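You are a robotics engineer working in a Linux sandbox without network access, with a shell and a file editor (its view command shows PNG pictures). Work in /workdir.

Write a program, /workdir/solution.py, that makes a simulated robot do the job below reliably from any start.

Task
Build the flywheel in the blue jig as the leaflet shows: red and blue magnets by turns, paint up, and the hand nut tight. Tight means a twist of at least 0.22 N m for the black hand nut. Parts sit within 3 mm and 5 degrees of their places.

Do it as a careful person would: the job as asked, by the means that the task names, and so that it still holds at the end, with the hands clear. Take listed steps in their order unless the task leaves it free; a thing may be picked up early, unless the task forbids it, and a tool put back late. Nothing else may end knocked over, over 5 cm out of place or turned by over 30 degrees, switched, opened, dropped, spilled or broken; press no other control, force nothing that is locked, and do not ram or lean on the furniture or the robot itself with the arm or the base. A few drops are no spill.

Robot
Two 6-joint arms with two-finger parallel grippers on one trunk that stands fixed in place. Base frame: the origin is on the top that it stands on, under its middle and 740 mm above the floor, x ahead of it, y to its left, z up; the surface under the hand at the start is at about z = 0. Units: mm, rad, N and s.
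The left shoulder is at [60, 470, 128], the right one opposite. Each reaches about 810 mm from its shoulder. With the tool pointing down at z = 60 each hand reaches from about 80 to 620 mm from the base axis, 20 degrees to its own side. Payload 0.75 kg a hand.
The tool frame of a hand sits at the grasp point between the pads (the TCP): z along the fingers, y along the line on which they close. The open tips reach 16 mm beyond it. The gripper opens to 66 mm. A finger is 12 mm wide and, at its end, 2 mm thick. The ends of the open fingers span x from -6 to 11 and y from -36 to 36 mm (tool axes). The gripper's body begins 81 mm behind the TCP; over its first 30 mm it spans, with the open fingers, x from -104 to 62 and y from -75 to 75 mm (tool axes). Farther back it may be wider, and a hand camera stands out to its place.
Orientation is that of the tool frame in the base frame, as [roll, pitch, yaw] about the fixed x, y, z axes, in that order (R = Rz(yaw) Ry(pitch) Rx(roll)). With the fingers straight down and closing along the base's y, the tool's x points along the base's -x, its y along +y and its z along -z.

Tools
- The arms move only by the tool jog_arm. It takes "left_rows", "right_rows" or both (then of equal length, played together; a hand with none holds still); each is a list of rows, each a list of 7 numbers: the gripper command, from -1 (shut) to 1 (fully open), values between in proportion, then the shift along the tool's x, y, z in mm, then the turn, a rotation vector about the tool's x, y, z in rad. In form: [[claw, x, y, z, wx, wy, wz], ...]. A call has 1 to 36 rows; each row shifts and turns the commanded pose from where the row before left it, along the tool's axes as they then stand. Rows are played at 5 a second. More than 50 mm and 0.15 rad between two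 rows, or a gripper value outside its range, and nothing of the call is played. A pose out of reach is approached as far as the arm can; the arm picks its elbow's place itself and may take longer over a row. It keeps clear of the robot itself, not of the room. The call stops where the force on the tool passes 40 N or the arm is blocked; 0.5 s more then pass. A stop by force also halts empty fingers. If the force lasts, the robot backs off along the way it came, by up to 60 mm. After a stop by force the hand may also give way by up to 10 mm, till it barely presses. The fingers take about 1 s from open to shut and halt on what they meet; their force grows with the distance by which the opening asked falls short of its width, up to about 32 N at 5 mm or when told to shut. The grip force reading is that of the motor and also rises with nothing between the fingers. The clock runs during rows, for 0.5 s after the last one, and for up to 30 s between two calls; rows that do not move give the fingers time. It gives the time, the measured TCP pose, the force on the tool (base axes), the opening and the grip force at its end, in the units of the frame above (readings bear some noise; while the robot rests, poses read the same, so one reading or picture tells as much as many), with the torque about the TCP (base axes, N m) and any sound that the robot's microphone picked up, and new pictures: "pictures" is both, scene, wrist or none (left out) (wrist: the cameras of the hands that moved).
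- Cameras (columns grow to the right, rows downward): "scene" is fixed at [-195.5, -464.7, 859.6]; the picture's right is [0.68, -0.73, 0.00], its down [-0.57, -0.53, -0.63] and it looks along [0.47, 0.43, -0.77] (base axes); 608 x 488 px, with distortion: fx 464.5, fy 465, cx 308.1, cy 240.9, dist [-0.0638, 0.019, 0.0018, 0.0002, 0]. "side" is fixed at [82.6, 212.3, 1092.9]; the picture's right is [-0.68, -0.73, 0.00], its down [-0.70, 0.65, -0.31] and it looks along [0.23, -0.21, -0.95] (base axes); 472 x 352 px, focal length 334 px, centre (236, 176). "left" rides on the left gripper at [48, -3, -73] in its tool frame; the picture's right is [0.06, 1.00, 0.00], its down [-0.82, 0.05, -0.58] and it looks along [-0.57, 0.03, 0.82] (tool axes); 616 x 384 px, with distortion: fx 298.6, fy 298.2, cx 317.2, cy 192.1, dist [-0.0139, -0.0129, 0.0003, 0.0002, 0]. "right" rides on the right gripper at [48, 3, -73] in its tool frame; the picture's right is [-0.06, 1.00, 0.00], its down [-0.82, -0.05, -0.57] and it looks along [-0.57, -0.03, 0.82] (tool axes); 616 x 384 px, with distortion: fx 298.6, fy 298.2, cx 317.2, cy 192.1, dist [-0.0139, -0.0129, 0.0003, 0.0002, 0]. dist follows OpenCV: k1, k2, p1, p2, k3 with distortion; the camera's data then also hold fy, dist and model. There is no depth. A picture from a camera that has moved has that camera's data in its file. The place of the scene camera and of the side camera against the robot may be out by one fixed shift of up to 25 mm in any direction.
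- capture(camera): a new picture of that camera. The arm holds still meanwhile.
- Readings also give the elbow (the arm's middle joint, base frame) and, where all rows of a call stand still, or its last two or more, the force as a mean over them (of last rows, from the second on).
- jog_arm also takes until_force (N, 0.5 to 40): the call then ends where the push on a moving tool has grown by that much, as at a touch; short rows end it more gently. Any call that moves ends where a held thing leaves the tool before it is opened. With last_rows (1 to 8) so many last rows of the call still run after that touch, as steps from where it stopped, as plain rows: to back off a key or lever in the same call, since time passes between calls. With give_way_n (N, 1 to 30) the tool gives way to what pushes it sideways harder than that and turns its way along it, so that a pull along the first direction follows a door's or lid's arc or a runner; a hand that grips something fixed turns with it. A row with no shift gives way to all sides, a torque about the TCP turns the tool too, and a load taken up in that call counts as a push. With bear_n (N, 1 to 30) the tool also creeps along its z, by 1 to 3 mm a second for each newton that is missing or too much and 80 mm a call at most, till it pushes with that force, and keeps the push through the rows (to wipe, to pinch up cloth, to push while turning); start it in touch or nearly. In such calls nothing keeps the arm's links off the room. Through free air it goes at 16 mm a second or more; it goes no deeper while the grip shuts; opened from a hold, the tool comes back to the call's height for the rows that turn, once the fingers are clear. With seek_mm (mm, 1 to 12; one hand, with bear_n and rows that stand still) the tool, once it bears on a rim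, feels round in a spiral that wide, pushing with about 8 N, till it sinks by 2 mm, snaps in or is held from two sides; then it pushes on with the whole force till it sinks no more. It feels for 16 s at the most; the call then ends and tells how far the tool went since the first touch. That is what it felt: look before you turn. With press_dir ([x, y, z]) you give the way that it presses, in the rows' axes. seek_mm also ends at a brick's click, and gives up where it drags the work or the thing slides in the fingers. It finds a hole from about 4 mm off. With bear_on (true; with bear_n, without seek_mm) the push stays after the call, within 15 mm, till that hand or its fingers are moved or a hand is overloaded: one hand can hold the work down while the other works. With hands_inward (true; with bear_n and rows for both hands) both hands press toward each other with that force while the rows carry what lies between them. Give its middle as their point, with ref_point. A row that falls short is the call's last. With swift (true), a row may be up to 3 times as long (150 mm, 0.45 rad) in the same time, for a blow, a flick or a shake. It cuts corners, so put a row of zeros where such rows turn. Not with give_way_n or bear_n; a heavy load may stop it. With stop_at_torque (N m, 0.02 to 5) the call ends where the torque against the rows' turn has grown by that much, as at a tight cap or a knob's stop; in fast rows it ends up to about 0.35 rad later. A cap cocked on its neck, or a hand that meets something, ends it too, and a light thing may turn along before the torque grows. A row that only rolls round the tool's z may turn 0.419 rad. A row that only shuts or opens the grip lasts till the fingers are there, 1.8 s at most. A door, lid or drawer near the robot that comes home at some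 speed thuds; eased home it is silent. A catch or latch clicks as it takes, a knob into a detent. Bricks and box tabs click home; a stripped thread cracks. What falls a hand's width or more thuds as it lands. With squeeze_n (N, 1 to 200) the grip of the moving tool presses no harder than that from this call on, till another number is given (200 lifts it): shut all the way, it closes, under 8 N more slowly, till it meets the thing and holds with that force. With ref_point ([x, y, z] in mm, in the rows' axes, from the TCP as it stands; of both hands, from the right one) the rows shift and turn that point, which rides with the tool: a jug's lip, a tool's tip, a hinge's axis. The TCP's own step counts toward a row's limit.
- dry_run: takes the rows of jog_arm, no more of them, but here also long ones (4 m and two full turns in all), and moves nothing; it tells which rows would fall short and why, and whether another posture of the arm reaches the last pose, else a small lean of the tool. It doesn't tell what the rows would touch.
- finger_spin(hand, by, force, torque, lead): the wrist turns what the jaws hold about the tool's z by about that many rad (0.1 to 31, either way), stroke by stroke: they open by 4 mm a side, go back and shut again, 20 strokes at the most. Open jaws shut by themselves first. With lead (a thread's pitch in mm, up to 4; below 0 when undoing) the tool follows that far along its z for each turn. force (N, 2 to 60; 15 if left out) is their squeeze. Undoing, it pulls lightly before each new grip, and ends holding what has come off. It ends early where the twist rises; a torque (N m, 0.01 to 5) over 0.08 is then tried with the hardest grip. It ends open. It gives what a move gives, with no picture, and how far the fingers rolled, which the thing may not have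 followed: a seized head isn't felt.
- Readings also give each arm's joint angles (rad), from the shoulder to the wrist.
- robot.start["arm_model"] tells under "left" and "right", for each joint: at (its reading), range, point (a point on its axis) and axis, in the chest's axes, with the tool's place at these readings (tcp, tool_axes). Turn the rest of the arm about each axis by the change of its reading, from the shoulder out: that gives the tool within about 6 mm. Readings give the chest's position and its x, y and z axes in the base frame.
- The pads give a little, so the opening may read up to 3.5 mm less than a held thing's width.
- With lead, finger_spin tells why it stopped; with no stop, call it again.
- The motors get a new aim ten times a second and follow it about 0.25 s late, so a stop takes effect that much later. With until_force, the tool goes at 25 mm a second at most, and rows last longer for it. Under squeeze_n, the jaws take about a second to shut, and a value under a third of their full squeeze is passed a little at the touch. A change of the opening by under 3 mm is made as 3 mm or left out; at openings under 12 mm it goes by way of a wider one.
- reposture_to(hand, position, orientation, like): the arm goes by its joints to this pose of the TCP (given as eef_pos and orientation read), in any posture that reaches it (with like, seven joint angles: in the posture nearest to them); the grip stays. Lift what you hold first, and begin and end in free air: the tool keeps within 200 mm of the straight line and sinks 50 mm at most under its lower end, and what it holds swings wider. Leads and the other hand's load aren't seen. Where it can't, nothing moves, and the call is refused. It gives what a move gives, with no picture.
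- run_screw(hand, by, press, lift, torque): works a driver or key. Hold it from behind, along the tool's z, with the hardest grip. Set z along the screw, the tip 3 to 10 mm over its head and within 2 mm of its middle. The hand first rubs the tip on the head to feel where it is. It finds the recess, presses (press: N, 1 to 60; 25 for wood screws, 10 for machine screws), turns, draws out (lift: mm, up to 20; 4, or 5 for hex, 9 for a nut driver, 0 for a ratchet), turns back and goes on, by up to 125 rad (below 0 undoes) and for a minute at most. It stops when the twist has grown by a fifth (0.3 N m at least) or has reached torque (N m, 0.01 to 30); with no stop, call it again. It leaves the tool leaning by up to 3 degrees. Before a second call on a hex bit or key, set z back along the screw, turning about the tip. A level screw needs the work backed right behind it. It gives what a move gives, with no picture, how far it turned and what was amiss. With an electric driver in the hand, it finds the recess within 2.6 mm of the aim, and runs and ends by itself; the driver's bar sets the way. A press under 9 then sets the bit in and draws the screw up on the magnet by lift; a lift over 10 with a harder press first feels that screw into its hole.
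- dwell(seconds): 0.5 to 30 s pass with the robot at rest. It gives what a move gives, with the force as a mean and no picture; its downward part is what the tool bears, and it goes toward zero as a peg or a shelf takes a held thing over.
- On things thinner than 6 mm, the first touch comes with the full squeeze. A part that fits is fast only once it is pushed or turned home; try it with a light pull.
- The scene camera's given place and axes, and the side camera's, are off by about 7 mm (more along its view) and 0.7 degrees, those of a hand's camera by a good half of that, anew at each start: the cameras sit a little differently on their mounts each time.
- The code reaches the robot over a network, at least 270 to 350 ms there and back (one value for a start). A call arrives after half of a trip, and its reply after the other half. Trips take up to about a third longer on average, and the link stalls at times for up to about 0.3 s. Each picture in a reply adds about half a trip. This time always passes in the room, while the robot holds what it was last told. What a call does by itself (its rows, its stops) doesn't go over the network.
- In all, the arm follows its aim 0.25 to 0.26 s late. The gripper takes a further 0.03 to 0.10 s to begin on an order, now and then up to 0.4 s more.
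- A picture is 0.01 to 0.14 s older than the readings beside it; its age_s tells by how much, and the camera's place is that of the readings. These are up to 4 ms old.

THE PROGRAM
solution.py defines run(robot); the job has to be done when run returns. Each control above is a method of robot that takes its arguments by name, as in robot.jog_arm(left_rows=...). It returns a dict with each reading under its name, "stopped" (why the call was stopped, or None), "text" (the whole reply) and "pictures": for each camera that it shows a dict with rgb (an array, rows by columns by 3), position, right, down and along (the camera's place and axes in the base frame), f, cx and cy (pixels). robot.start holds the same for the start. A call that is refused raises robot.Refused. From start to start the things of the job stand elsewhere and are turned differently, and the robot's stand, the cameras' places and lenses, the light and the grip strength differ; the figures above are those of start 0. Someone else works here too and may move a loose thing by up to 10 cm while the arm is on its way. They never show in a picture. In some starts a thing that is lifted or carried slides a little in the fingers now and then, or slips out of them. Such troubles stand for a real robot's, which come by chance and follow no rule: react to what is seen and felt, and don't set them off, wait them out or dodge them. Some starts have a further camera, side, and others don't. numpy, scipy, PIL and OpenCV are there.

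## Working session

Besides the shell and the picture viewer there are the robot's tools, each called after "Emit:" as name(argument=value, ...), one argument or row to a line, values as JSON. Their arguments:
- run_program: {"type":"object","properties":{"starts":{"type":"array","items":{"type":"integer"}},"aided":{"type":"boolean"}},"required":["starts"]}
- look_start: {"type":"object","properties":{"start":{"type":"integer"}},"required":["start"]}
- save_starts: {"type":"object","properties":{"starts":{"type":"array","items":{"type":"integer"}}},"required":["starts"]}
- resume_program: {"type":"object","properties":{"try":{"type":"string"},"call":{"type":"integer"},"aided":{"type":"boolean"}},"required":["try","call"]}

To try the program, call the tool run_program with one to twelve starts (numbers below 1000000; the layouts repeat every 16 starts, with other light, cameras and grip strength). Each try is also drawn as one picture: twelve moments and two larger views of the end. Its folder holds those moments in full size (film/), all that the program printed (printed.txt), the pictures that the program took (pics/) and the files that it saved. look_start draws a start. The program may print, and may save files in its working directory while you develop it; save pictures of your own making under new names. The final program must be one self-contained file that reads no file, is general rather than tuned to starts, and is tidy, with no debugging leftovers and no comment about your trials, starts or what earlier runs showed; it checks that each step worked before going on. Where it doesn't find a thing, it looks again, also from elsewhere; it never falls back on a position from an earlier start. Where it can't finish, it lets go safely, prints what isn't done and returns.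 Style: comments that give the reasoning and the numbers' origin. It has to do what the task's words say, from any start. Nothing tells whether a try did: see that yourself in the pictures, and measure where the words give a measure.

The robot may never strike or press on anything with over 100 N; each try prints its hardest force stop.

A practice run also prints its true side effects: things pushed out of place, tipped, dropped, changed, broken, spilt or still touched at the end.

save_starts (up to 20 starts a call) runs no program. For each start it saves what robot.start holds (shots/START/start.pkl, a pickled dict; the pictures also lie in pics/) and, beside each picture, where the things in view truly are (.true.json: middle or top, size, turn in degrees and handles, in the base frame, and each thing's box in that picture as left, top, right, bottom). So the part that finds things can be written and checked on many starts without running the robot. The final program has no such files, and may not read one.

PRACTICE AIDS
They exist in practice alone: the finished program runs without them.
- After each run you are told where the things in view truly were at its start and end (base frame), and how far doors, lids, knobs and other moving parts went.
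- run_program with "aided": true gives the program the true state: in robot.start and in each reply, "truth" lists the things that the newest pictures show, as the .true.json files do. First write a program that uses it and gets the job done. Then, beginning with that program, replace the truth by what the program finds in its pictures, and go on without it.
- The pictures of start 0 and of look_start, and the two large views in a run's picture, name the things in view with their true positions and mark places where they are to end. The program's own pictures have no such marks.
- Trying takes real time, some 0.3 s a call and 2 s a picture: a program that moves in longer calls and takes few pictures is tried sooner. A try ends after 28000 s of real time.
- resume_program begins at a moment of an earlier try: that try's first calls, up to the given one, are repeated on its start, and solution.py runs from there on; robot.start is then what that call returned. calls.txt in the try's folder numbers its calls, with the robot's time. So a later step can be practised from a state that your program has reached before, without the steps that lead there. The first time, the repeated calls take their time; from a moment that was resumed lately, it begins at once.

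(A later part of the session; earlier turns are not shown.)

```bash
cd /workdir; sed -n 1,420p src/i_job.py
```

```text
# --------------------------------------------------------------------- job

# Paces in mm a row: an empty hand, a laden one, near things, and into a fit.
BRISK, LADEN, NEAR, GENTLE = 46, 32, 14, 6
# Where a part is tried, aside of where its fit seems to be (mm). The fits' mouths catch it
# from 0.7 to 1.5 mm off, and the arm lands about 0.7 mm from its aim.
PECKS = np.vstack([np.zeros((3, 2)), ring_of(1, 0, 6)[[0, 3, 1, 4, 2, 5], :2], np.zeros((3, 2))])
# The nut's thread (mm a turn), and the wrist's range for a stroke.
LEAD, STROKE_START, STROKE_END = 1.25, -2.25, 2.75
# The twist to reach, in N m: the 0.22 that is asked for, the wrist's friction of up to 0.15, and a margin.
TIGHT = .55


def nearer_hands(point):
    return sorted(SIDE, key=lambda hand: norm(SHOULDER[hand] - point))


class Worker:
    """Moves and looks with one arm at a time, while the other waits out of the way."""

    def __init__(self, robot):
        self.robot, self.rig = robot, Rig(robot)
        self.bench = Bench(self.rig.calibration)
        self.planner = Planner(self.rig.calibration, self.bench)
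        self.hand, self.parked = "left", set()
        self.held = None
        self.gripped = None  # the held part's fit when it was last seen to move in the fingers

    @property
    def arm(self):
        return self.rig.arms[self.hand]

    def tool(self):
        return self.rig.tool(self.hand)

    def move(self, poses, pace, **options):
        self.rig.straight(self.hand, poses, pace, **options)

    def travel(self, goal, opening=None, look=False):
        """The fingers open or close on the way, so all that they sweep has to be free, at the start too."""
        change = 0 if opening is None else opening - self.arm.opening
        widths = self.arm.opening + np.linspace(0, change, int(abs(change) + 22) // 12)
        points = np.vstack([swept_points(width, self.held) for width in widths])
        if len(widths) > 1 and clearance(self.tool()[None], points, self.bench.obstacles())[0] < 3:
            log("   rising first")  #DEV
            self.withdraw()
        path = self.planner.route(self.hand, self.tool(), goal, points)
        self.parked.discard(self.hand)
        self.rig.follow(self.hand, path, LADEN if self.held else BRISK, opening, look)

    def withdraw(self):
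        """Rises straight up till the hand, with its fingers open, and its load are over all that is near."""
        tool, points = self.tool(), swept_points(FULL_OPENING, self.held)
        tops = [apply(pose, shape.corners)[:, 2].max() for shape, pose in self.bench.obstacles()
                if shape.distance(apply(inverse(pose), tool[:3, 3] * (1, 1, 0) + UP)) < 40]
        level = min(max(tops, default=0), STUD_TOP + 10) + 12
        self.rig.follow(self.hand, self.planner.raised(self.hand, tool, points, max(level, 40)), NEAR)

    def park(self):
        """Before its own shoulder a hand is beyond the other's reach."""
        if self.hand not in self.parked:
            self.travel(shift(*SHOULDER[self.hand][:2]) @ shift(240, 0, 200) @ downward(0, 0), FULL_OPENING)
            self.parked.add(self.hand)

    def use(self, hand):
        if hand != self.hand:
            self.park()
            self.hand = hand

    def look_at(self, points, distance, like=None, **wishes):
        like = self.tool() if like is None else like
        tool = self.planner.view_pose(self.hand, np.reshape(points, (-1, 3)), distance, like, **wishes)
        if tool is None:
            raise Trouble("there is no place to look from")
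        self.travel(tool, FULL_OPENING, look=True)
        return self.rig.view

    def sweep(self, hand, points, weights, height, least):
        """Yields views of the table, each time the one that shows most of the weighted points for the way
        to it, till none shows `least`. What has been seen loses its weight."""
        self.use(hand)
        picture, tools = self.rig.look(hand).picture, self.planner.lookouts(hand, height)
        cameras = tools @ self.rig.calibration.mount(hand)
        local = apply(inverse(cameras), points)
        uv = picture.pixels(local)
        # A rivet can be made out from up to 130 mm farther than straight below the camera.
        shown = (picture.inside(uv, 20) & (sample(cv2.erode(picture.free, np.ones((25, 25))), uv) > 0)
                 & (norm(local) < height + 200) & (local[..., 2] > 0))
        joints = self.rig.calibration.joints(hand, tools)
        while True:
            gains = shown @ weights
            best = (gains / (1.5 + (abs(joints - self.arm.q) * (2, 2, 2, 1, 1, 1)).max(1))).argmax()
            if gains[best] < least:
                return
            with suppress(Trouble):
                self.travel(tools[best], FULL_OPENING, look=True)
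                weights[shown[best]] *= .5 * self.bench.hidden(points[shown[best]], cameras[best, :3, 3]) + .03
                yield self.rig.view
            shown[best] = False


class Surveyor(Worker):
    """Finds the jig, calibrates the arms on it and finds the parts."""

    def find_jig(self):
        pictures = self.robot.start["pictures"]
        for hand in SIDE:
            if not self.rig.place_camera(hand, pictures[hand]):
                self.use(hand)
                self.park()
                self.rig.place_camera(hand, self.rig.look(hand).data)
        fixed = [name for name in ("scene", "side") if name in pictures]
        support, pose = max((self.bench.spot_jig(Picture(pictures[name])) for name in fixed), key=lambda f: f[0])
        if support < .6:
            for hand in SIDE:
                self.use(hand)
                self.park()
            support, pose = max((self.bench.spot_jig(Picture(self.robot.capture(camera=name)["pictures"][name]))
                                 for name in fixed), key=lambda f: f[0])
        if support < .5:
            raise Defeat("the jig wasn't found")
        self.bench.add_fixture("jig", JIG, pose)

    def calibrate(self, hand, turns_and_pitches):
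        """Views of the jig with the wrist turned and pitched in several ways tell the joints' errors apart."""
        self.use(hand)
        views, good = [], 0
        for count, (turn, pitch) in enumerate(np.array(turns_and_pitches * 2) * DEG):
            if count >= len(turns_and_pitches) and good > 2:
                break
            middle = apply(self.bench.jig(), JIG.middle)
            bearing = np.arctan2(*(middle - SHOULDER[hand])[1::-1])
            with suppress(Trouble):
                views.append(self.look_at(middle, 210, downward(bearing + turn, pitch)))
                good += self.bench.measure(views[-1], "jig")
        if good < 2:
            raise Defeat(f"the {hand} arm couldn't be calibrated")
        return views

    def find_rack(self, views, name, shape):
        """A rack's slots repeat, so a view of a part of it may place it a slot off. It is looked at till it shows as a whole."""
        fit = self.bench.spot_rack(views, shape)
        for yaw in (90, -90, 0):
            if fit.mark > .15 and (fit.seen < .75 or fit.mark < .45):
                with suppress(Trouble):
                    views.append(self.look_at(fit.pose[:3, 3], 260, downward(yaw * DEG, 0)))
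                    fit = max(fit, self.bench.spot_rack(views[-1:], shape), key=lambda f: f.mark * (1 + f.seen))
            log("  rack", name, "%.2f %.2f" % (fit.mark, fit.seen), fit.mark and pose_text(fit.pose))  #DEV
        if fit.mark > .3:
            self.bench.add_fixture(name, shape, fit.pose)
            for view in views:
                self.bench.measure(view, name)
                view.picture.forget()

    def table_points(self):
        points = apply(self.bench.jig(), grid(*(np.arange(*ends, 30) for ends in AREA.T), [10]))
        return points[clearance(shift(*points.T), np.zeros((1, 4)), self.bench.furniture(), -50) > 0]

    def survey(self):
        bench = self.bench
        self.find_jig()
        views = self.calibrate("right", [(0, -5), (50, 25), (110, 0), (-40, 20), (-100, 0)])
        for aside in (0, -90, 90):
            if bench.leaflet is None:
                with suppress(Trouble):
                    views.append(self.look_at(apply(bench.jig(), (185, aside, 20)), 300, downward(0, 25 * DEG)))
                    bench.find_leaflet(views[-1:])
        points = self.table_points()
        weights = np.ones(len(points))
        for hand in ("right", "left"):
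            if hand == "left":
                views += self.calibrate("left", [(0, 0), (-60, 10), (60, 10)])
            for view in self.sweep(hand, points, weights, 170, 9):
                bench.measure(view, "jig")
                views.append(view)
            for name, shape in (("magnet rack", MAGNET_RACK), ("rivet rack", RIVET_RACK)):
                if name not in bench.fixtures:
                    self.find_rack(views, name, shape)
        self.rig.calibration.fix("jig")
        bench.find_leaflet(views)
        log("survey", len(views), "views; jig", pose_text(bench.jig()), [(n, pose_text(inverse(bench.jig()) @ p)) for n, p in zip("mr", [p for _, p in bench.racks()])], "leaflet", None if bench.leaflet is None else pose_text(inverse(bench.jig()) @ bench.leaflet))  #DEV
        for kind in KINDS.values():
            bench.scan(views, kind, sum(len(step.seats) for step in STEPS if step.name == kind.name))
        log_parts(self)  #DEV

    def refit(self, view, part, poses, reach, lean=1, turn=6):
        """The best fit of a loose part from these poses. Far from the jig the calibration may be out by
        some mm in height, which the apparent size of the large parts shows."""
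        kind = part.kind
        sighting = view.update().sighting(kind.shape, self.bench.screens(part.middle(), part))
        found = [pose for _, pose in sighting.search(poses, reach, keep=5)]
        pose = next((pose for pose in found if self.bench.possible(kind, pose, part)), found[0])
        fit = sighting.best(shift(z=[-3, 0, 3] if kind.large else [0]) @ pose, 4, spread(2, 1 + kind.large, lean, turn))
        if turn > 2:
            fit.pose = kind.turned(sighting, fit.pose)
        log("   fit", kind.name, "%.2f = %.2f %.2f, %.2f" % (fit.mark, fit.likeness, fit.support, fit.seen), pose_text(fit.pose), pose_text(difference(part.pose, fit.pose, kind.shape.middle)))  #DEV
        snap("fit %s t%.0f" % (kind.name, tilt(fit.pose) / DEG), sighting, fit.pose)  #DEV
        return fit

    def guesses(self, view, part):
        """Yields a fit for each way that a part may rest, the usual ones first, with how much it counts."""
        kind, fits = part.kind, []
        reach = 14 + .2 * kind.shape.radius
        for attitude in (None, *kind.tumbled):
            for poses in self.bench.standings(kind, part.middle(), attitude):
                fits.append(self.refit(view, part, poses, reach))
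                yield fits[-1], 1 if attitude is None else .9
        fits.append(self.refit(view, part, [part.pose], reach))
        yield fits[-1], .85
        for fit in sorted(fits, key=lambda f: -f.mark)[:2]:
            yield self.refit(view, part, kind.leaning(fit.pose), 8, lean=5), .8

    def rating(self, view, part, fit):
        """How surely a fit shows a loose part."""
        return fit.mark * self.bench.possible(part.kind, fit.pose, part) * self.bench.credit(view, part.kind, fit.pose, part)

    def examine(self, part, like=None):
        """Looks closely at a loose part and fits it anew; returns whether it is there. Where one
        view leaves a doubt, a second one settles it, as a wrong guess has the wrong parallax."""
        distance, guesses = 125 + part.kind.shape.radius, []
        # Less is asked of one that a close look has borne out before, as it may show badly from the gripping side.
        least = part.kind.least_mark * (.6 if part.likeness > 1 else self.bench.strictness[part.kind.name])
        view = self.look_at(part.middle(), distance, like, but=part)
        for fit, weight in self.guesses(view, part):
            guesses.append((self.rating(view, part, fit) * weight, weight, fit.pose))
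            if weight == 1 and guesses[-1][0] > .45:
                part.pose, part.likeness = fit.pose, 1 + fit.mark
                return True
        guesses = sorted((guess for guess in guesses if guess[0] > .7 * least), key=lambda guess: -guess[0])[:4]
        if not guesses:
            return False
        middle = apply(guesses[0][2], part.kind.shape.middle)
        view = self.look_at(middle, distance, but=part, slant=25 * DEG, unlike=[view.picture.pose])
        fits = [self.refit(view, part, [pose], 2.5, 1 if weight > .8 else 3, 2) for _, weight, pose in guesses]
        marks = [np.sqrt(first * self.rating(view, part, fit) * weight) for (first, weight, _), fit in zip(guesses, fits)]
        log("   marks", np.array(marks))  #DEV
        if max(marks) > least:
            part.pose, part.likeness = fits[np.argmax(marks)].pose, 1 + max(marks)
        return max(marks) > least

    def confirm(self, parts):
        """Takes the first of these finds that a closer look bears out into the list of loose parts."""
        for part in parts:
            log("  found", part.kind.name, "%.2f" % part.likeness, pose_text(part.pose))  #DEV
            with suppress(Trouble):
                if self.examine(part):
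                    self.bench.loose.append(part)
                    return True
            self.bench.mistaken.append(part)
        return False

    def search(self, kind, near, radius):
        """Searches the table within about that radius of a point for one more part of the kind."""
        log("SEARCH", kind.name, near, radius)  #DEV
        points, bench = self.table_points(), self.bench
        weights = np.exp(-.5 * (norm(points - near) / radius) ** 4)
        for hand in sorted(SIDE, key=lambda hand: norm(SHOULDER[hand] - near) - 200 * (hand == self.hand)):
            views, candidates = [], []
            for view in self.sweep(hand, points, weights, 130, 1.5) if weights.sum() > 6 else ():
                views.append(view)
                new = bench.candidates(view, kind, thorough=True)
                candidates += new
                if self.confirm(bench.judge(kind, [c for c in new if c[0] > .58], views)[:1]):
                    return True
            if self.confirm(bench.judge(kind, candidates, views)[:2 + len(views) // 4]):
                return True
        return False


class Handler(Surveyor):
    """Takes parts up and puts them down."""

    def sense(self, anew=False):
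        """The held part's fit in the newest picture, and whether it has slid or swung in the fingers.
        What lies behind it has edges too, so only a clearly better fit counts as such a change."""
        held, kind = self.held, self.held.kind
        sighting = self.rig.view.update().in_hand(kind.shape, self.bench.screens(apply(self.tool(), held.middle())))
        loose = np.array([1, .3, 1, (2 + 2 * kind.large) * DEG, 3 * DEG, 3 * DEG])
        fit, changed = sighting.refine(held.pose, loose if anew else loose / 2, self.gripped.pose, COARSE[3:]), anew
        if anew or fit.support < self.gripped.support - .1:
            def shifted(swings, slides):
                pads = shift(PAD_MIDDLE, 0, TIP - 3)
                return sighting.best([pads @ shift(z=z) @ rot(1, a * DEG) @ rot(0, b * DEG) @ inverse(pads) @ held.pose
                                      for a, b, z in grid(swings, held.hold.tips, slides)], 4, loose)

            others = [shifted(range(-12, 13, 4), [0])]
            if fit.support < .5:  # it may have slid, or swung far round between the pads
                others.append(shifted(range(-6, 7, 6) if held.hold.round_axis else range(-78, 79, 6), [0, 5]))
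            other = max(others, key=lambda f: f.evidence)
            log("    searched %.2f %.0f vs %.2f %.0f" % (other.support, other.evidence, fit.support, fit.evidence), pose_text(difference(held.pose, other.pose, kind.shape.middle)), level=2)  #DEV
            if other.evidence > fit.evidence + 6 and other.support > fit.support + .05:
                fit, changed = other, True
            # A magnet shows little but its top, and less of that once it has slid, so the share of its edges decides.
            for slide in (3, 6) if kind.name.endswith("magnet") and fit.support < .75 else ():
                other = shifted(range(-18, 19, 6), [slide])
                if other.support > max(fit.support + .15, .78):
                    fit, changed = other, True
        log("   feel %.2f %.2f" % (fit.support, fit.seen), pose_text(difference(held.pose, fit.pose, kind.shape.middle)), "*" * changed)  #DEV
        snap("feel " + kind.name, sighting, fit.pose)  #DEV
        return (fit, changed) if fit.support > .35 else (Fit(held.pose), False)

    def feel(self, anew=False):
        """Notes how the held part, hanging free, sits in the fingers."""
        fit, changed = self.sense(anew)
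        self.held.pose = fit.pose
        if changed:
            self.gripped = fit

    def closes_on(self, hold):
        width = self.rig.grip(self.hand, 0)
        log("   grip %.1f of %.1f" % (width, hold.width))  #DEV
        return hold.fits(width)

    def pick(self, part, plan):
        kind, grasp = part.kind, part.gripped(plan.hold) @ plan.grip
        part.shunned += (grasp,)
        rise = part.corners()[:, 2].max() + 10 - apply(grasp, hand_points(plan.opening))[:, 2].min()
        self.travel(shift(z=rise) @ grasp, plan.opening, look=True)
        fit = self.refit(self.rig.view, part, [part.pose], 5, turn=2)
        if fit.mark < .1:
            raise Trouble(f"the {kind.name} has gone")
        part.pose = fit.pose
        grasp = part.gripped(plan.hold) @ plan.grip
        self.move([shift(z=rise - 4) @ grasp, grasp], NEAR, touching=True)
        for allowed in (1.3, 2):
            miss = difference(self.tool(), grasp, (0, 0, TIP))[:3]
            log("   at", miss)  #DEV
            if norm(miss) > 5:
                raise Trouble("the fingers met something")
            if norm(miss) > allowed:
                self.move(grasp, NEAR, touching=True)
        part.misses += 1
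        if not self.closes_on(plan.hold):
            raise Trouble(f"the fingers didn't close on the {kind.name}")
        # The pads centre the part along their closing line.
        in_hand = inverse(self.tool()) @ part.gripped(plan.hold)
        in_hand = shift(y=(inverse(plan.grip) - in_hand)[1] @ np.r_[plan.grip[:3, 3], 1]) @ in_hand
        held = Part(kind, in_hand, tries=part.tries, hold=plan.hold)
        self.arm.load = [(5, held.middle(), kind.mass)]
        # It counts as held only once it has come up; what is stuck, or fixed, is let go again.
        self.move(shift(z=28) @ self.tool(), NEAR, look=True)
        self.bench.loose.remove(part)
        self.held, self.gripped = held, Fit(in_hand, np.ones(1))
        self.feel(anew=True)

    def release(self, extra=0.):
        opening, self.held, self.arm.load = self.held.hold.width + RELEASE + .5 + extra, None, []
        self.rig.grip(self.hand, opening)
        self.withdraw()

    def aim(self, pose):
        """The tool's pose that puts the held part there."""
        return pose @ inverse(self.held.pose)

    def put_down(self, pose):
        held = self.held
        self.travel(self.aim(shift(z=15) @ pose), look=True)
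        self.feel()
        # Aiming a little too low makes sure that the part stands before it is let go; a small one would swing.
        self.move([self.aim(shift(z=z) @ pose) for z in (8, -2 if held.kind.large else -.5)], GENTLE, touching=True)
        log("   put down", pose_text(difference(pose, self.tool() @ held.pose)))  #DEV
        self.bench.loose.append(Part(held.kind, shift(*(self.tool() @ held.pose - pose)[:2, 3]) @ pose, 2, held.tries))
        self.release(10)

    def lay_down(self):
        """Puts the held part on a free place: upright, else on its side, else as it hangs in the fingers."""
        held, kind = self.held, self.held.kind
        for attitude in (None, *kind.laid):
            for plan in self.planner.stagings(self.hand, held, attitude):
                return self.put_down(plan.spot)
        for spot in self.planner.free_spots([self.hand], kind.shape.bound + 15):
            tool = downward(np.arctan2(*(spot - SHOULDER[self.hand])[1::-1]), 0)
            lowest = apply(tool, np.vstack([held.corners(), hand_points(0)]))[:, 2].min()
            return self.put_down(shift(*(spot - apply(tool, held.middle()))[:2], 1 - lowest) @ tool @ held.pose)
        raise Defeat(f"there is no room to put the {kind.name} down")


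class Fitter(Handler):
    """Sets parts into the jig and checks them there."""

    def sight_jig(self, but=None):
        """Where the jig is by the newest picture, for the arm as it stands now, and what else may hide things in it."""
        view, bench = self.rig.view.update(), self.bench
        screens = [(self.held.kind.shape, view.tool @ self.held.pose)] if self.held else []
        sighting, fit = bench.sight(view, "jig", screens + ([(but.kind.shape, bench.jig() @ but.pose)] if but else []), but)
        log("   jig %.2f %.2f" % (fit.support, fit.seen), pose_text(difference(bench.jig(), fit.pose, (0, 0, 45))))  #DEV
        snap("jig", sighting, fit.pose)  #DEV
        return fit.pose if fit.support > .4 else bench.jig()

    def in_jig(self, jig, part):
        """A part that has been set in, as the newest picture shows it in the frame of that pose of the jig."""
        view = self.rig.view
        screens = [(self.held.kind.shape, inverse(jig) @ view.tool @ self.held.pose)] if self.held else []
        return Sighting(view.picture, inverse(jig) @ view.picture.pose, part.kind.shape, self.bench.assembly(part) + screens)

    def sight_seat(self, step):
        """Measures the held part, the jig, and the part that guides the held one, which has some play and
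        may have been pushed round. Returns the jig's pose."""
        self.feel()
        jig, guide = self.sight_jig(), self.bench.guide(step)
        if guide:
            sighting = self.in_jig(jig, guide)
            # A rib's ridge and eaves look alike and lie 3 degrees apart, so a clearly better fit aside wins.
            angles = np.array([0, -1.5, 1.5, -3, 3, -4.5, 4.5, -6, 6][:9 if guide.kind.name == "cage" else 1]) * DEG
            fits = [sighting.refine(pose, spread(.15, .3, .05, 1), tolerances=COARSE[4:]) for pose in guide.pose @ rot(2, angles)]
            fit = max(fits, key=lambda f: f.evidence + 3 * (f is fits[0]))
            log("   guide %.2f %.2f" % (fit.support, fit.seen), pose_text(difference(guide.seat, fit.pose)))  #DEV
            snap("guide", sighting, fit.pose)  #DEV
            if fit.support > .45:
                guide.settle(fit.pose)
        return jig

    def release_height(self, place):
        """How far over its seat the held part is let go. A finger that opens against a rim
        kicks the work, so it gets 3.5 mm of room, which is twice what the arm may be off by."""
        heights = np.arange(0, self.held.kind.drops[-1] + .1, .5)
        rooms = clearance(self.aim(shift(z=heights) @ place), swept_points(self.held.hold.width + RELEASE), self.bench.built())
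        log("   room %.1f" % rooms.max())  #DEV
```

```bash
cd /workdir; sed -n 420,805p src/i_job.py
```

```text
        log("   room %.1f" % rooms.max())  #DEV
        return heights[np.argmax(rooms >= min(3.5, rooms.max()))]

    def approach(self, place):
        """Comes to 6 mm over the fit from well above it. The part then goes sideways only while it is clear,
        and each joint's play is taken up the same way as on the last stretch."""
        entry, height = self.held.kind.entry, difference(place, self.tool() @ self.held.pose)[2]
        rise = max(entry + 14 - height, 0)
        self.move([shift(z=rise) @ self.tool()] * int(rise > 2)
                  + [self.aim(shift(z=z) @ place) for z in (height + rise - 5, entry + 6)], NEAR, look=True)

    def depth(self, place):
        """How far the held part, which may be tipped by what it touches, still is over its seat."""
        pose = inverse(place) @ self.tool() @ self.sense()[0].pose
        log("   depth %.1f" % self.held.kind.rise(pose), pose_text(difference(np.eye(4), pose)))  #DEV
        return self.held.kind.rise(pose) if tilt(pose) < 10 * DEG else np.inf

    def enter(self, place):
        """Lowers the held part into the mouth of its fit; returns whether it went in. The soft arm presses
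        with a few newtons only where it doesn't. The nut is turned on the stud, which helps it find the thread."""
        entry, spins = self.held.kind.entry, self.held.hold.spins
        heights = entry + 2.5, entry - 4.5 if entry > 8 else -1
        self.move([self.aim(shift(z=z) @ place) for z in heights], GENTLE, touching=True, look=not spins)
        start = self.arm.q[5]
        if spins:
            self.rig.roll(self.hand, STROKE_END - start, LEAD, look=True, stop_at_torque=.3)
        entered = self.depth(place) < entry - 1.5
        if spins and not entered:
            self.rig.roll(self.hand, start - self.arm.q[5], LEAD)
        return entered

    def sink(self, place):
        """Takes the held part on down as far as the fingers can; returns whether it got there."""
        height = self.release_height(place)
        for push in (0 if height else 1, 3):
            self.move(self.aim(shift(z=height - push) @ place), GENTLE, touching=True, look=True)
            log("   sink to", height)  #DEV
            depth = self.depth(place)
            if depth < height + 3.5:
                if height:  # the arm eases off, so that it doesn't spring when the fingers open
                    self.move(shift(z=max(height - depth, 0)) @ self.tool(), GENTLE, touching=True)
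                return True
        return False

    def insert(self, step, seat):
        """Sets the held part in. Where it sits up on an edge, it is lifted and tried again."""
        held, kind, bench = self.held, self.held.kind, self.bench
        self.travel(self.aim(bench.jig() @ shift(z=kind.hover) @ bench.offset(step) @ seat), look=True)
        held.seat = seat
        for attempt in range(2 * len(PECKS)):
            jig = self.sight_seat(step)
            place = jig @ bench.offset(step) @ seat
            miss = difference(place, self.tool() @ held.pose)
            log("   over", pose_text(miss))  #DEV
            if norm(miss[3:]) > 10 * DEG or held.misses >= kind.patience:
                break
            if attempt and norm(miss[:2]) < 3 and norm(miss[3:]) < 3 * DEG and miss[2] > kind.entry + 2.5:
                aside = shift(*PECKS[held.misses % len(PECKS)])
                # Once it is in, it is steered to the leaflet's place, which takes its guide round with it.
                inner = jig @ shift(*bench.offset(step)[:2, 3]) @ seat
                if self.enter(aside @ place) and (held.hold.spins or kind.entry < 8 or self.sink(aside @ inner)):
                    bench.seated.append(Part(kind, bench.offset(step) @ seat, tries=held.tries, seat=seat))
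                    return self.release()
                held.misses += 1
            self.approach(place)
        raise Trouble(f"the {kind.name} won't go in")

    def inspect(self, part):
        """Looks at a part that has been set in, from the side so that its height shows. Returns the jig's pose."""
        corners = part.kind.shape.corners
        top = corners[corners[:, 2] > corners[:, 2].max() - 1]
        view = self.look_at(apply(self.bench.jig() @ part.pose, top[::1 + len(top) // 10]), 130 + part.kind.shape.radius,
                            but=part, slant=38 * DEG, unlike=part.shunned)
        part.shunned += (view.picture.pose,)
        return self.sight_jig(part)

    def review(self, jig):
        """A jolt can throw a small part out again, so one that the newest picture doesn't bear out is checked anew."""
        for part in self.bench.seated:
            if part.checked and part.kind.racked:
                sighting = self.in_jig(jig, part)
                shown = sighting.usable(sighting.drawn(part.pose, sighting.edges(part.pose))[0]).sum()
                if shown > 22 and sighting.slide(part.pose, 1.2)[0] < .33:
                    log("REVIEW", part.kind.name, pose_text(part.seat), "%d %.2f" % (shown, sighting.slide(part.pose, 1.2)[0]))  #DEV
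                    part.checked, part.firm, part.misses = False, False, 0

    def check(self, part):
        """The part's fit in its seat, and the best one for it standing proud or askew."""
        kind, jig = part.kind, self.inspect(part)
        if len(part.shunned) == 1 and not self.bench.has("liner"):  # which covers the magnets
            self.review(jig)
        sighting = self.in_jig(jig, part)
        seated = sighting.refine(part.pose, spread(.45, .4, .3, 2), tolerances=COARSE[4:])
        seated.likeness = sighting.slide(seated.pose, .1)[0]
        poses = [*shift(z=np.arange(3, kind.entry + 3, 2)) @ part.pose]
        if kind.large:
            poses += [*(shift(z=[0, kind.entry / 2])[:, None] @ kind.leaning(part.pose, (3, 6, 10))).reshape(-1, 4, 4)]
        proud = sighting.best(poses, 1.5, spread(.7, 1.5, 2.5, 3))
        log("   check seated %.2f = %.2f %.2f, %.2f" % (seated.mark, seated.likeness, seated.support, seated.seen), pose_text(difference(part.seat, seated.pose)), "proud %.2f = %.2f %.2f" % (proud.mark, proud.likeness, proud.support), pose_text(difference(part.seat, proud.pose)))  #DEV
        snap("check " + kind.name, sighting, seated.pose)  #DEV
        snap("check proud", sighting, proud.pose)  #DEV
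        return seated, proud

    def press(self, part, pose):
        """Presses a part home with the shut fingers, where it stands highest in that pose.
        Returns whether they got down to where its top belongs."""
        kind = part.kind
        top = kind.tops[apply(pose, kind.tops)[:, 2].argmax()]
        tool = self.planner.press_pose(self.hand, apply(self.bench.jig() @ part.pose, top), part)
        if tool is None:
            return False
        height = max(apply(pose, top)[2] - apply(part.pose, top)[2], 0)
        self.travel(shift(z=max(height, kind.entry) + 10) @ tool, 0, look=True)
        tool = self.sight_jig(part) @ inverse(self.bench.jig()) @ tool
        self.move(shift(z=height + 5) @ tool, NEAR, touching=True)
        # Going 5 mm beyond what the fingers touch presses with 5 to 15 N.
        for _ in range(8):
            goal = max(height - 5, -3.5)
            self.move(shift(z=goal) @ tool, GENTLE, touching=True)
            height = difference(tool, self.tool(), (PAD_MIDDLE, 0, TIP))[2]
            log("   pressed to %.1f of %.1f" % (height, goal))  #DEV
            if goal < -3 or height > goal + 3.5:
                break
        self.withdraw()
        return height < 1.8

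    def take_out(self, part, fit):
        """Counts a part that isn't in its seat as loose again."""
        log("TAKE OUT", part.kind.name)  #DEV
        self.bench.seated.remove(part)
        if fit.mark > .2:
            self.bench.loose.append(Part(part.kind, self.bench.jig() @ fit.pose, 9, part.tries))
        else:
            self.search(part.kind, self.bench.jig()[:3, 3], 120)

    def settle(self, part):
        """Makes sure that a part which has been let go sits in its seat."""
        seated, proud = self.check(part)
        better = proud.mark > 1.15 * seated.mark and part.kind.rise(inverse(part.seat) @ proud.pose) > 3
        # An empty hole passes for a rivet with up to 0.12. The larger parts' edges are fainter, but they can be felt.
        least = .2 if part.kind.racked else .08 if part.firm else .15
        if seated.mark > least and (part.firm or not better):
            part.settle(seated.pose)
            part.checked = True
        elif part.misses < 2:
            part.misses += 1
            part.firm = part.firm or self.press(part, proud.pose if better else part.pose)
        elif part.kind.name == "nut":
            raise Defeat("the nut is tight, but doesn't seem to be down on the bar")
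        else:
            self.take_out(part, proud)

    def stroke_start(self, tools):
        """Of these poses of the tool, the one from which the wrist can turn farthest."""
        angles = self.rig.calibration.joints(self.hand, tools)[:, 5]
        best = abs(angles - STROKE_START).argmin()
        return best, angles[best]

    def tighten(self):
        """Turns on in small steps till the twist is reached; returns whether it was."""
        for count in range(30):
            self.rig.roll(self.hand, .025)
            log("   twist %.2f q6 %.3f" % (self.arm.twist, self.arm.q[5]), level=2)  #DEV
            if self.arm.twist > TIGHT:
                return True
            if self.arm.q[5] > 3 or count > 12 and self.arm.twist < .2:
                break
        return False

    def screw(self, nut):
        """Runs the nut down the stud stroke by stroke, each time gripped in two of its notches, and tightens it."""
        kind, hold, sighting = nut.kind, nut.kind.holds[0], self.in_jig(self.inspect(nut), nut)
        poses = shift(z=np.arange(0, 14, 2))[:, None] @ nut.seat @ turns(6, 60 * DEG)
        fit = sighting.best(poses.reshape(-1, 4, 4), 1.5, spread(.5, 1.5, 1.5, 5))
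        log("   nut %.2f" % fit.mark, pose_text(difference(nut.seat, fit.pose)))  #DEV
        snap("nut", sighting, fit.pose)  #DEV
        if fit.mark < .12 or fit.pose[2, 3] > nut.seat[2, 3] + kind.entry + 1:
            nut.misses += 1
            return self.take_out(nut, fit) if nut.misses > 1 else None
        nut.pose, jig = shift(z=fit.pose[2, 3]) @ rot(2, heading(fit.pose)), self.bench.jig()
        # The thread is six turns long, which makes eight strokes.
        for stroke in range(12):
            grips = inverse(jig) @ hold_poses(hold, Part(kind, jig @ nut.pose), None)
            best, start = self.stroke_start(jig @ grips)
            if stroke:
                self.rig.roll(self.hand, start - self.arm.q[5])
            else:
                self.travel(jig @ shift(z=24) @ grips[best], hold.width + 13, look=True)
                jig = self.sight_jig()
            self.move([jig @ shift(z=z) @ grips[best] for z in ([0] if stroke else [18, 0])], NEAR, touching=True)
            log("   stroke", stroke, pose_text(difference(jig @ grips[best], self.tool())), "nut %.1f" % (nut.pose[2, 3] - nut.seat[2, 3]))  #DEV
            if not self.closes_on(hold):
                raise Trouble("the fingers didn't close on the nut")
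            start, left = self.arm.q[5], nut.pose[2, 3] - nut.seat[2, 3]
            # Near the end the wrist goes slower, as the stop comes late.
            if self.rig.roll(self.hand, STROKE_END - start, LEAD, pace=1 if left > 3 else .5, stop_at_torque=.15):
                nut.firm = self.tighten()
            turn = self.arm.q[5] - start
            down = left if nut.firm else min(LEAD * turn / (2 * np.pi), left)
            nut.pose = shift(z=-down) @ rot(2, -turn) @ nut.pose
            log("   turned %.2f" % turn, "twist %.2f" % self.arm.twist)  #DEV
            self.rig.grip(self.hand, hold.width + 13)
            if nut.firm:
                break
        self.withdraw()


class Builder(Fitter):
    """Follows the leaflet."""

    def seating(self, part, seats, hands):
        """The best plan that takes a part straight into a seat, or None."""
        kind = part.kind
        order = np.arange(len(seats)) // kind.symmetry * (.6 if kind.name == "rivet" else 0)
        goals = (self.bench.jig() @ shift(z=kind.drops)[:, None] @ seats).reshape(-1, 4, 4)
        costs = grid(1.5 * np.arange(len(kind.drops)), order).sum(1)
        plans = [self.planner.plan(hand, part, self.planner.grips(hand, part, True), goals, costs) for hand in hands]
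        return min((plan for plan in plans if plan), key=lambda plan: plan.cost + (plan.hand == "left"), default=None)

    def staging(self, part, seats, hands):
        """The best plan that stands a part on the table, where a new grip can take it into a seat, or None."""
        found = []
        for hand in hands:
            for plan in islice(self.planner.stagings(hand, part), 5):
                staged = Part(part.kind, plan.spot)
                with self.bench.without(part):
                    onward = self.seating(staged, seats, SIDE)
                if onward:
                    plan.cost += onward.cost
                    found.append(plan)
                if sum(plan.hand == hand for plan in found) > 1:
                    break
        return min(found, key=lambda plan: plan.cost, default=None)

    def choose(self, part, seats, hands):
        """The plan for a part, or None. A detour has to be much easier than the straight way."""
        direct = self.seating(part, seats, hands)
        if direct and direct.cost < 4 + 3 * part.tries:
            return direct
        detour = self.staging(part, seats, hands)
        if not direct and not detour and not part.hold:
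            # What can't be stood up at once, as when it is upside down, is first laid on its side.
            plans = (plan for hand in hands for attitude in part.kind.laid for plan in self.planner.stagings(hand, part, attitude))
            return next(plans, None)
        return detour if detour and (not direct or detour.cost < direct.cost + 1 - 3 * part.tries) else direct

    def fetch(self, step):
        """Takes up a part for the step, if it is where it was last seen."""
        kind, bench = KINDS[step.name], self.bench
        parts = [part for part in bench.loose if part.kind is kind]
        if not parts and bench.doubtful[kind.name]:
            part = bench.doubtful[kind.name].pop(0)
            self.use(nearer_hands(part.middle())[0])
            self.confirm([part])
            return
        if not parts:
            for _ in range(3):
                if self.search(kind, bench.jig()[:3, 3], 600):
                    return
                # It has to be somewhere, so what was turned down gets another chance, with less asked of it.
                bench.mistaken = []
                bench.strictness[kind.name] = max(.85 * bench.strictness[kind.name], .7)
            raise Defeat(f"no {kind.name} was found")
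        part = max(parts, key=lambda p: p.likeness - len(p.shunned) / 3)
        seats = bench.offset(step) @ bench.free_seats(step)
        hands = nearer_hands(part.middle())
        plan = self.choose(part, seats, hands)
        log("PART", kind.name, "%.2f" % part.likeness, pose_text(part.pose), plan and (plan.hand, round(float(plan.cost), 1)))  #DEV
        self.use(plan.hand if plan else hands[0])
        if part.misses > 2 or not self.examine(part, part.pose @ plan.grip if plan else None):
            # It was a stain, or someone has moved it, by 100 mm at most.
            bench.loose.remove(part)
            bench.mistaken.append(part)
            self.search(kind, part.middle(), 120)
            return
        part.tries += 1
        plan = self.choose(part, seats, [self.hand])
        if not plan:
            part.misses, part.likeness = part.misses + 1, .2
            raise Trouble(f"the {kind.name} can't be reached")
        log("   plan cost %.1f" % plan.cost, "lean %.0f" % (180 - tilt(part.pose @ plan.grip) / DEG), "opening", plan.opening, "goal", plan.goal if plan.spot is None else pose_text(plan.spot))  #DEV
        self.pick(part, plan)

    def deliver(self, step):
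        """Sets the held part in, or puts it down for a better grip."""
        held, seats = self.held, self.bench.free_seats(step)
        plan = held.misses < held.kind.patience and self.choose(held, self.bench.offset(step) @ seats, [self.hand])
        log("   deliver", plan and ("cost %.1f" % plan.cost, pose_text(seats[plan.goal % len(seats)]) if plan.spot is None else "spot " + pose_text(plan.spot)))  #DEV
        if not plan:
            self.lay_down()
        elif plan.spot is not None:
            self.put_down(plan.spot)
        elif held.hold.spins:
            self.insert(step, seats[self.stroke_start(self.aim(self.bench.jig() @ seats))[0]])
        else:
            self.insert(step, seats[plan.goal % len(seats)])

    def recover(self):
        """Gets the hand clear after a trouble, and keeps hold of the part if it is still there."""
        held, where = self.held, self.tool()[:3, 3] * (1, 1, 0)
        if held and self.rig.grip(self.hand, 0) > max(held.hold.width - 4.5, .8):
            # Counting the trouble leads to other plans, should it recur.
            held.seat, held.tries, held.misses = None, held.tries + 1, held.misses + 1
            self.withdraw()
            self.rig.look(self.hand)
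            return self.feel(anew=True)
        self.held, self.arm.load = None, []
        if held and held.seat is not None:  # it fell over its seat, and may well be in it
            self.bench.seated.append(Part(held.kind, held.seat, tries=held.tries, seat=held.seat))
        if not held and not self.arm.asked and self.arm.opening > .8:
            self.rig.grip(self.hand, self.arm.opening + 2 * RELEASE)
        self.withdraw()
        if held and held.seat is None:
            self.search(held.kind, where, 120)

    def next_step(self):
        """The held part's step, else the first that is unfinished, else None."""
        busy = [self.held] if self.held else [part for part in self.bench.seated if not part.checked]
        return next((step for step in STEPS if any(part.kind.name == step.name for part in busy)
                     or not self.held and len(self.bench.free_seats(step))), None)

    def advance(self, step):
        """Does the next thing that the step needs."""
        unchecked = next((part for part in self.bench.seated if not part.checked), None)
        if self.held:
            self.deliver(step)
        elif unchecked is None:
            self.fetch(step)
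        elif unchecked.kind.name == "nut" and not unchecked.firm:
            self.screw(unchecked)
        else:
            self.settle(unchecked)

    def build(self):
        # A part that goes in at once takes three rounds: to fetch, deliver and check it.
        rounds, troubled = {step.name: 10 * len(step.seats) + 20 for step in STEPS}, False
        while step := self.next_step():
            rounds[step.name] -= 1
            if rounds[step.name] < 0:
                raise Defeat(f"the {step.name} couldn't be set in")
            dev_checkpoint(self, troubled)  #DEV
            try:
                if troubled:
                    troubled = False
                    self.recover()
                else:
                    self.advance(step)
            except Trouble as trouble:  #DEV
                dev_trouble(trouble)  #DEV
                troubled = True  #DEV
            except Trouble:
                troubled = True
            except (ValueError, IndexError, TypeError, AttributeError, KeyError, NameError, np.linalg.LinAlgError):  #DEV
                dev_trouble("CRASH " + traceback.format_exc())  #DEV
                troubled = True  #DEV

    def finish(self):
        """Puts down what is still held, and takes the hand clear."""
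        for _ in range(3):
            with suppress(Trouble, Defeat):
                if self.held or not self.arm.asked:
                    self.recover()
                if self.held:
                    self.lay_down()
                self.withdraw()
                return self.park()

    def missing(self):
        counts = {step.name: len(step.seats) - sum(p.checked and p.kind.name == step.name for p in self.bench.seated) for step in STEPS}
        return ", ".join(f"{count} x {name}" for name, count in counts.items() if count)


def run(robot):
    robot = dev_wrap(robot)  #DEV
    builder = Builder(robot)
    try:
        if not dev_resume(builder):  #DEV
            builder.survey()  #DEV
        builder.survey()  #FINAL
        builder.build()
        print("The flywheel is built and the nut is tight.")
    except (Trouble, Defeat) as trouble:
        print(f"Not done, because {trouble}. Not in place: {builder.missing()}.")
    finally:
        builder.finish()
        dev_end(builder)  #DEV
```

```bash
cd /workdir; cat src/f_parts.py
```

```text
# ------------------------------------------------------------------- parts

def turns(n, period=2 * np.pi):
    return rot(2, np.arange(n) * period / n)


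@dataclass
class Hold:
    """A way to grip: the point between the pads and the closing line's azimuths, in the part's frame;
    the width there, and how far below that point the tips reach."""
    point: tuple
    width: float
    dip: float
    azimuths: tuple = (0, 180)
    round_axis: bool = False  # the point goes round with the azimuth
    seats: bool = True  # the part can be set in with this hold
    cost: float = 0.
    spins: bool = False  # the part has to sit on the tool's own axis
    lean: float = 0.  # of the closing line, in degrees
    twist: float = 0.  # by how many degrees the closing fingers turn the part on the table
    endwise: bool = False  # the closing line is the part's z, which frees one that lies close by something

    def fits(self, opening):
        """Whether shut fingers that read this opening hold the part. The pads give by a tenth to a fifth
        of a thin part's width, and by up to 3.5 mm."""
        return max(self.width - min(1.2 + .18 * self.width, 4.5), .8) < opening < self.width + 3

    @property
    def tips(self):
        """By how many degrees the part may tip about the tool's x. A ring that hangs by
        its wall pries the jaws apart, and a part that is gripped askew may settle on the pads."""
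        return np.arange(-12, 13, 3) if self.round_axis else np.unique([0, self.lean / 2, self.lean])


@dataclass(eq=False)
class Kind:
    """A sort of part. The heights are those over its seat."""
    name: str
    shape: Shape
    tint: str  # the colour to search for, if it has one
    symmetry: int  # how many turns make it look and fit the same
    holds: list
    mass: float  # kg, from the arm's sag
    hover: float  # the part and the fingers are clear of everything
    entry: float  # it meets its tight fit
    drops: tuple = (0,)  # it is let go where the fingers have room: as a rule, and at the most
    racked: bool = False  # it is thin enough to stand in a rack
    tumbled: tuple = ()  # the ways it can lie, other than upright
    laid: tuple = ()  # the ways in which it is let go to come to lie on its side
    mark: np.ndarray = None  # the few edges that tell its sixths of a turn apart
    tops: np.ndarray = None  # points at which it can be pressed home
    patience: int = 12  # how often it is tried in its fit before it is gripped anew
    least_mark: float = .17  # between what a close look gives a real one and a look-alike

    @property
    def large(self):
        return bool(self.shape.radius > 30)

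    def rise(self, pose):
        """How high the highest point of its underside is, in a pose that is about upright."""
        return (apply(pose, self.shape.corners)[:, 2] - self.shape.corners[:, 2]).max()

    def looks(self, step, attitude=None):
        """Poses about the vertical through its middle that cover the ways it can look, `step` mm apart at its rim."""
        symmetry = self.symmetry if attitude is None else 1
        count = 1 if symmetry == ROUND else int(np.clip(2 * np.pi / symmetry * self.shape.radius / step, 3, 72))
        attitude = np.eye(4) if attitude is None else attitude
        lowest = apply(attitude, self.shape.corners)[:, 2].min()
        return turns(count, 2 * np.pi / symmetry) @ shift(*-apply(attitude, self.shape.middle)[:2], -lowest) @ attitude

    def leaning(self, pose, angles=(10, 20)):
        """The pose tipped every way by these angles (degrees), with its lowest point kept as high as it is."""
        poses = np.array([nudged(pose, np.r_[0, 0, 0, a * DEG * axis], self.shape.middle) for a in angles for axis in ring_of(1, 0, 8)])
        lowest = apply(poses, self.shape.corners)[..., 2].min(1)
        return shift(z=apply(pose, self.shape.corners)[:, 2].min() - lowest) @ poses

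    def turned(self, sighting, pose):
        """The pose turned by the sixths that put the part's mark where the picture shows it."""
        if self.mark is None:
            return pose
        sighting = copy(sighting)
        sighting.members = [(self.shape.marked(self.mark), np.eye(4))]
        log("     marks", np.array([sighting.slide(p, .1)[0] for p in pose @ turns(6)]), level=2)  #DEV
        return max(pose @ turns(6), key=lambda turned: sighting.slide(turned, .1)[0])


ROUND, ALL_ROUND, NOTCHES = 24, range(0, 360, 15), range(30, 360, 60)
ON_EDGE = rot(1, 90 * DEG) @ rot(2, 30 * DEG)


def wall_holds(radius, z, width, dip, azimuths=ALL_ROUND):
    """Holds on a ring's wall, with the camera on either side."""
    return [Hold((radius * s, 0, z), width, dip, tuple(a + 90 - 90 * s for a in azimuths), round_axis=True) for s in (1, -1)]


def ring_of(radius, z, count, first=0.):
    return apply(rot(2, first * DEG) @ turns(count), (radius, 0, z))


def pitched(*angles):
    return tuple(rot(1, np.array(angles) * DEG))


def magnet_kind(colour):
    # The outer finger can't enter the cup, so a magnet is held by its top and falls the last 16 mm.
    # One that stands close to an arm's foot can only be gripped askew.
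    return Kind(colour + " magnet", magnet_shape(colour), colour, 1,
                [Hold((0, 0, 20.5), 6.2, 3.5), Hold((.3, 0, 14), 32.7, 5, (90, 270), seats=False, cost=1),
                 Hold((0, 0, 12), 24, 5, seats=False, cost=2, endwise=True)]
                + [Hold((0, 0, 19), 6.2, 5, seats=False, cost=3, twist=twist) for twist in (-30, 30)],
                mass=.03, hover=42, entry=28.5, drops=(16, 18), racked=True, tumbled=pitched(90, -90, 180),
                laid=pitched(90, -90, 110, -110), tops=ring_of(-.5, 24, 1), patience=7, least_mark=.22)


KINDS = {kind.name: kind for kind in (
    Kind("cup", CUP, "brass", 2, wall_holds(53.85, 17, 3.3, 7), mass=.57, hover=66, entry=5.7, mark=PIN_HOLES,
         tops=ring_of(27, 4, 6)),
    Kind("cage", CAGE, "green", 8, wall_holds(43.6, 22, 2, 3.5, range(0, 360, 45)), mass=.02, hover=45, entry=30, drops=(11, 14),
         tops=ring_of(43.6, 26, 8, 22.5)),
    # The bar is too long to be gripped end to end, so one that lies across the far end of the reach is gripped askew.
    Kind("bar", BAR, "orange", 2, [Hold((x, 0, 7), 24, 4, (90, 270), cost=abs(x) / 15) for x in (0, -20, 20)]
         + [Hold((0, 0, 8), 24.5, 4, (90, 270), seats=False, cost=3, lean=lean) for lean in (-14, 14)],
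         mass=.08, hover=38, entry=24, tops=ring_of(22, 12, 2)),
    magnet_kind("red"), magnet_kind("blue"),
    Kind("hub", HUB, "grey", 1, [Hold((0, 0, 16), 31, 6, ALL_ROUND)], mass=.22, hover=62, entry=23, mark=KEYWAY,
         tops=ring_of(28, 5, 6)),
    # On its edge the nut stands on two lobes, and is gripped by another two. It leans by 39 degrees on its boss and a lobe.
    Kind("nut", NUT, "black", 6,
         [Hold((0, 0, 17), 34.5, 8, NOTCHES, spins=True), Hold((0, 0, 16), 34.5, 6, NOTCHES, seats=False),
          Hold((0, 0, 15), 2 * NUT_RADIUS, 4, range(0, 360, 60), seats=False, cost=1)],
         mass=.03, hover=26, entry=10.7, drops=(8,), tumbled=(*pitched(180, 39), ON_EDGE), laid=(ON_EDGE,)),
    Kind("liner", LINER, None, ROUND, wall_holds(43.75, 15.2, 7.4, 2.5), mass=.02, hover=32, entry=14.5, drops=(10.5,),
         tops=ring_of(44, 16, 12)),
    # A rivet lies at 80 degrees on the level, and at 62 with its head on a rack's flange.
    Kind("rivet", RIVET, None, ROUND,
         [Hold((0, 0, 19.5), 11, 4.5, ALL_ROUND), Hold((0, 0, 19.5), 11, 2.5, ALL_ROUND, seats=False, cost=4),
          Hold((0, 0, 11), 22, 4, seats=False, cost=4, endwise=True)],
         mass=.01, hover=34, entry=17, drops=(7, 11), racked=True, tumbled=pitched(80, 62, 180), laid=pitched(80, 115, 130),
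         tops=ring_of(0, 22, 1), patience=6, least_mark=.15))}


@dataclass(eq=False)
class Part:
    """`pose` is in the base frame for a loose part, in the jig's for a seated one, and in the tool's for a held one."""
    kind: Kind
    pose: np.ndarray
    likeness: float = 1.  # over 1 once it has been seen from close by
    tries: int = 0  # at taking it up
    hold: Hold = None  # while it is held
    misses: int = 0  # at setting it in with this hold, or at finding it in its seat
    shunned: tuple = ()  # grips or views that have been tried
    seat: np.ndarray = None  # where the leaflet has it, once it is over its seat or in it
    firm: bool = False  # it has been felt to be home, or tight
    checked: bool = False  # it has been seen to be

    def middle(self):
        return apply(self.pose, self.kind.shape.middle)

    def corners(self):
        return apply(self.pose, self.kind.shape.corners)

    def gripped(self, hold):
        """The pose into which the closing fingers bring it."""
        return nudged(self.pose, np.r_[0, 0, 0, 0, 0, hold.twist * DEG], hold.point)

    def settle(self, pose):
        """Notes where in its play a part sits in its seat."""
        self.pose = shift(*pose[:2, 3], self.seat[2, 3]) @ rot(2, heading(pose))


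@dataclass
class Step:
    """A step of the leaflet: a kind of part, its seats in the jig's frame, and the part that guides them."""
    name: str
    seats: np.ndarray
    guide: str = None


POCKETS = turns(8) @ shift(POCKET_RADIUS, 0, DISC_TOP + 5.5)
STEPS = [
    Step("cup", shift(z=[DISC_TOP])),
    Step("hub", shift(z=[DISC_TOP + 4])),
    # Opposite holes come first, as two rivets then line up the rest.
    Step("rivet", rot(2, np.array([90, 270, 30, 210, 150, 330]) * DEG) @ shift(27, 0, DISC_TOP - 8), "hub"),
    Step("cage", shift(z=[DISC_TOP + 4]), "cup"),
    Step("red magnet", POCKETS[0::2], "cage"),
    Step("blue magnet", POCKETS[1::2], "cage"),
    Step("liner", shift(z=[DISC_TOP + 15.5]), "cage"),
    Step("bar", shift(z=[DISC_TOP + 31.8]) @ rot(2, 90 * DEG)),
    Step("nut", shift(z=[DISC_TOP + 43.8]))]
```

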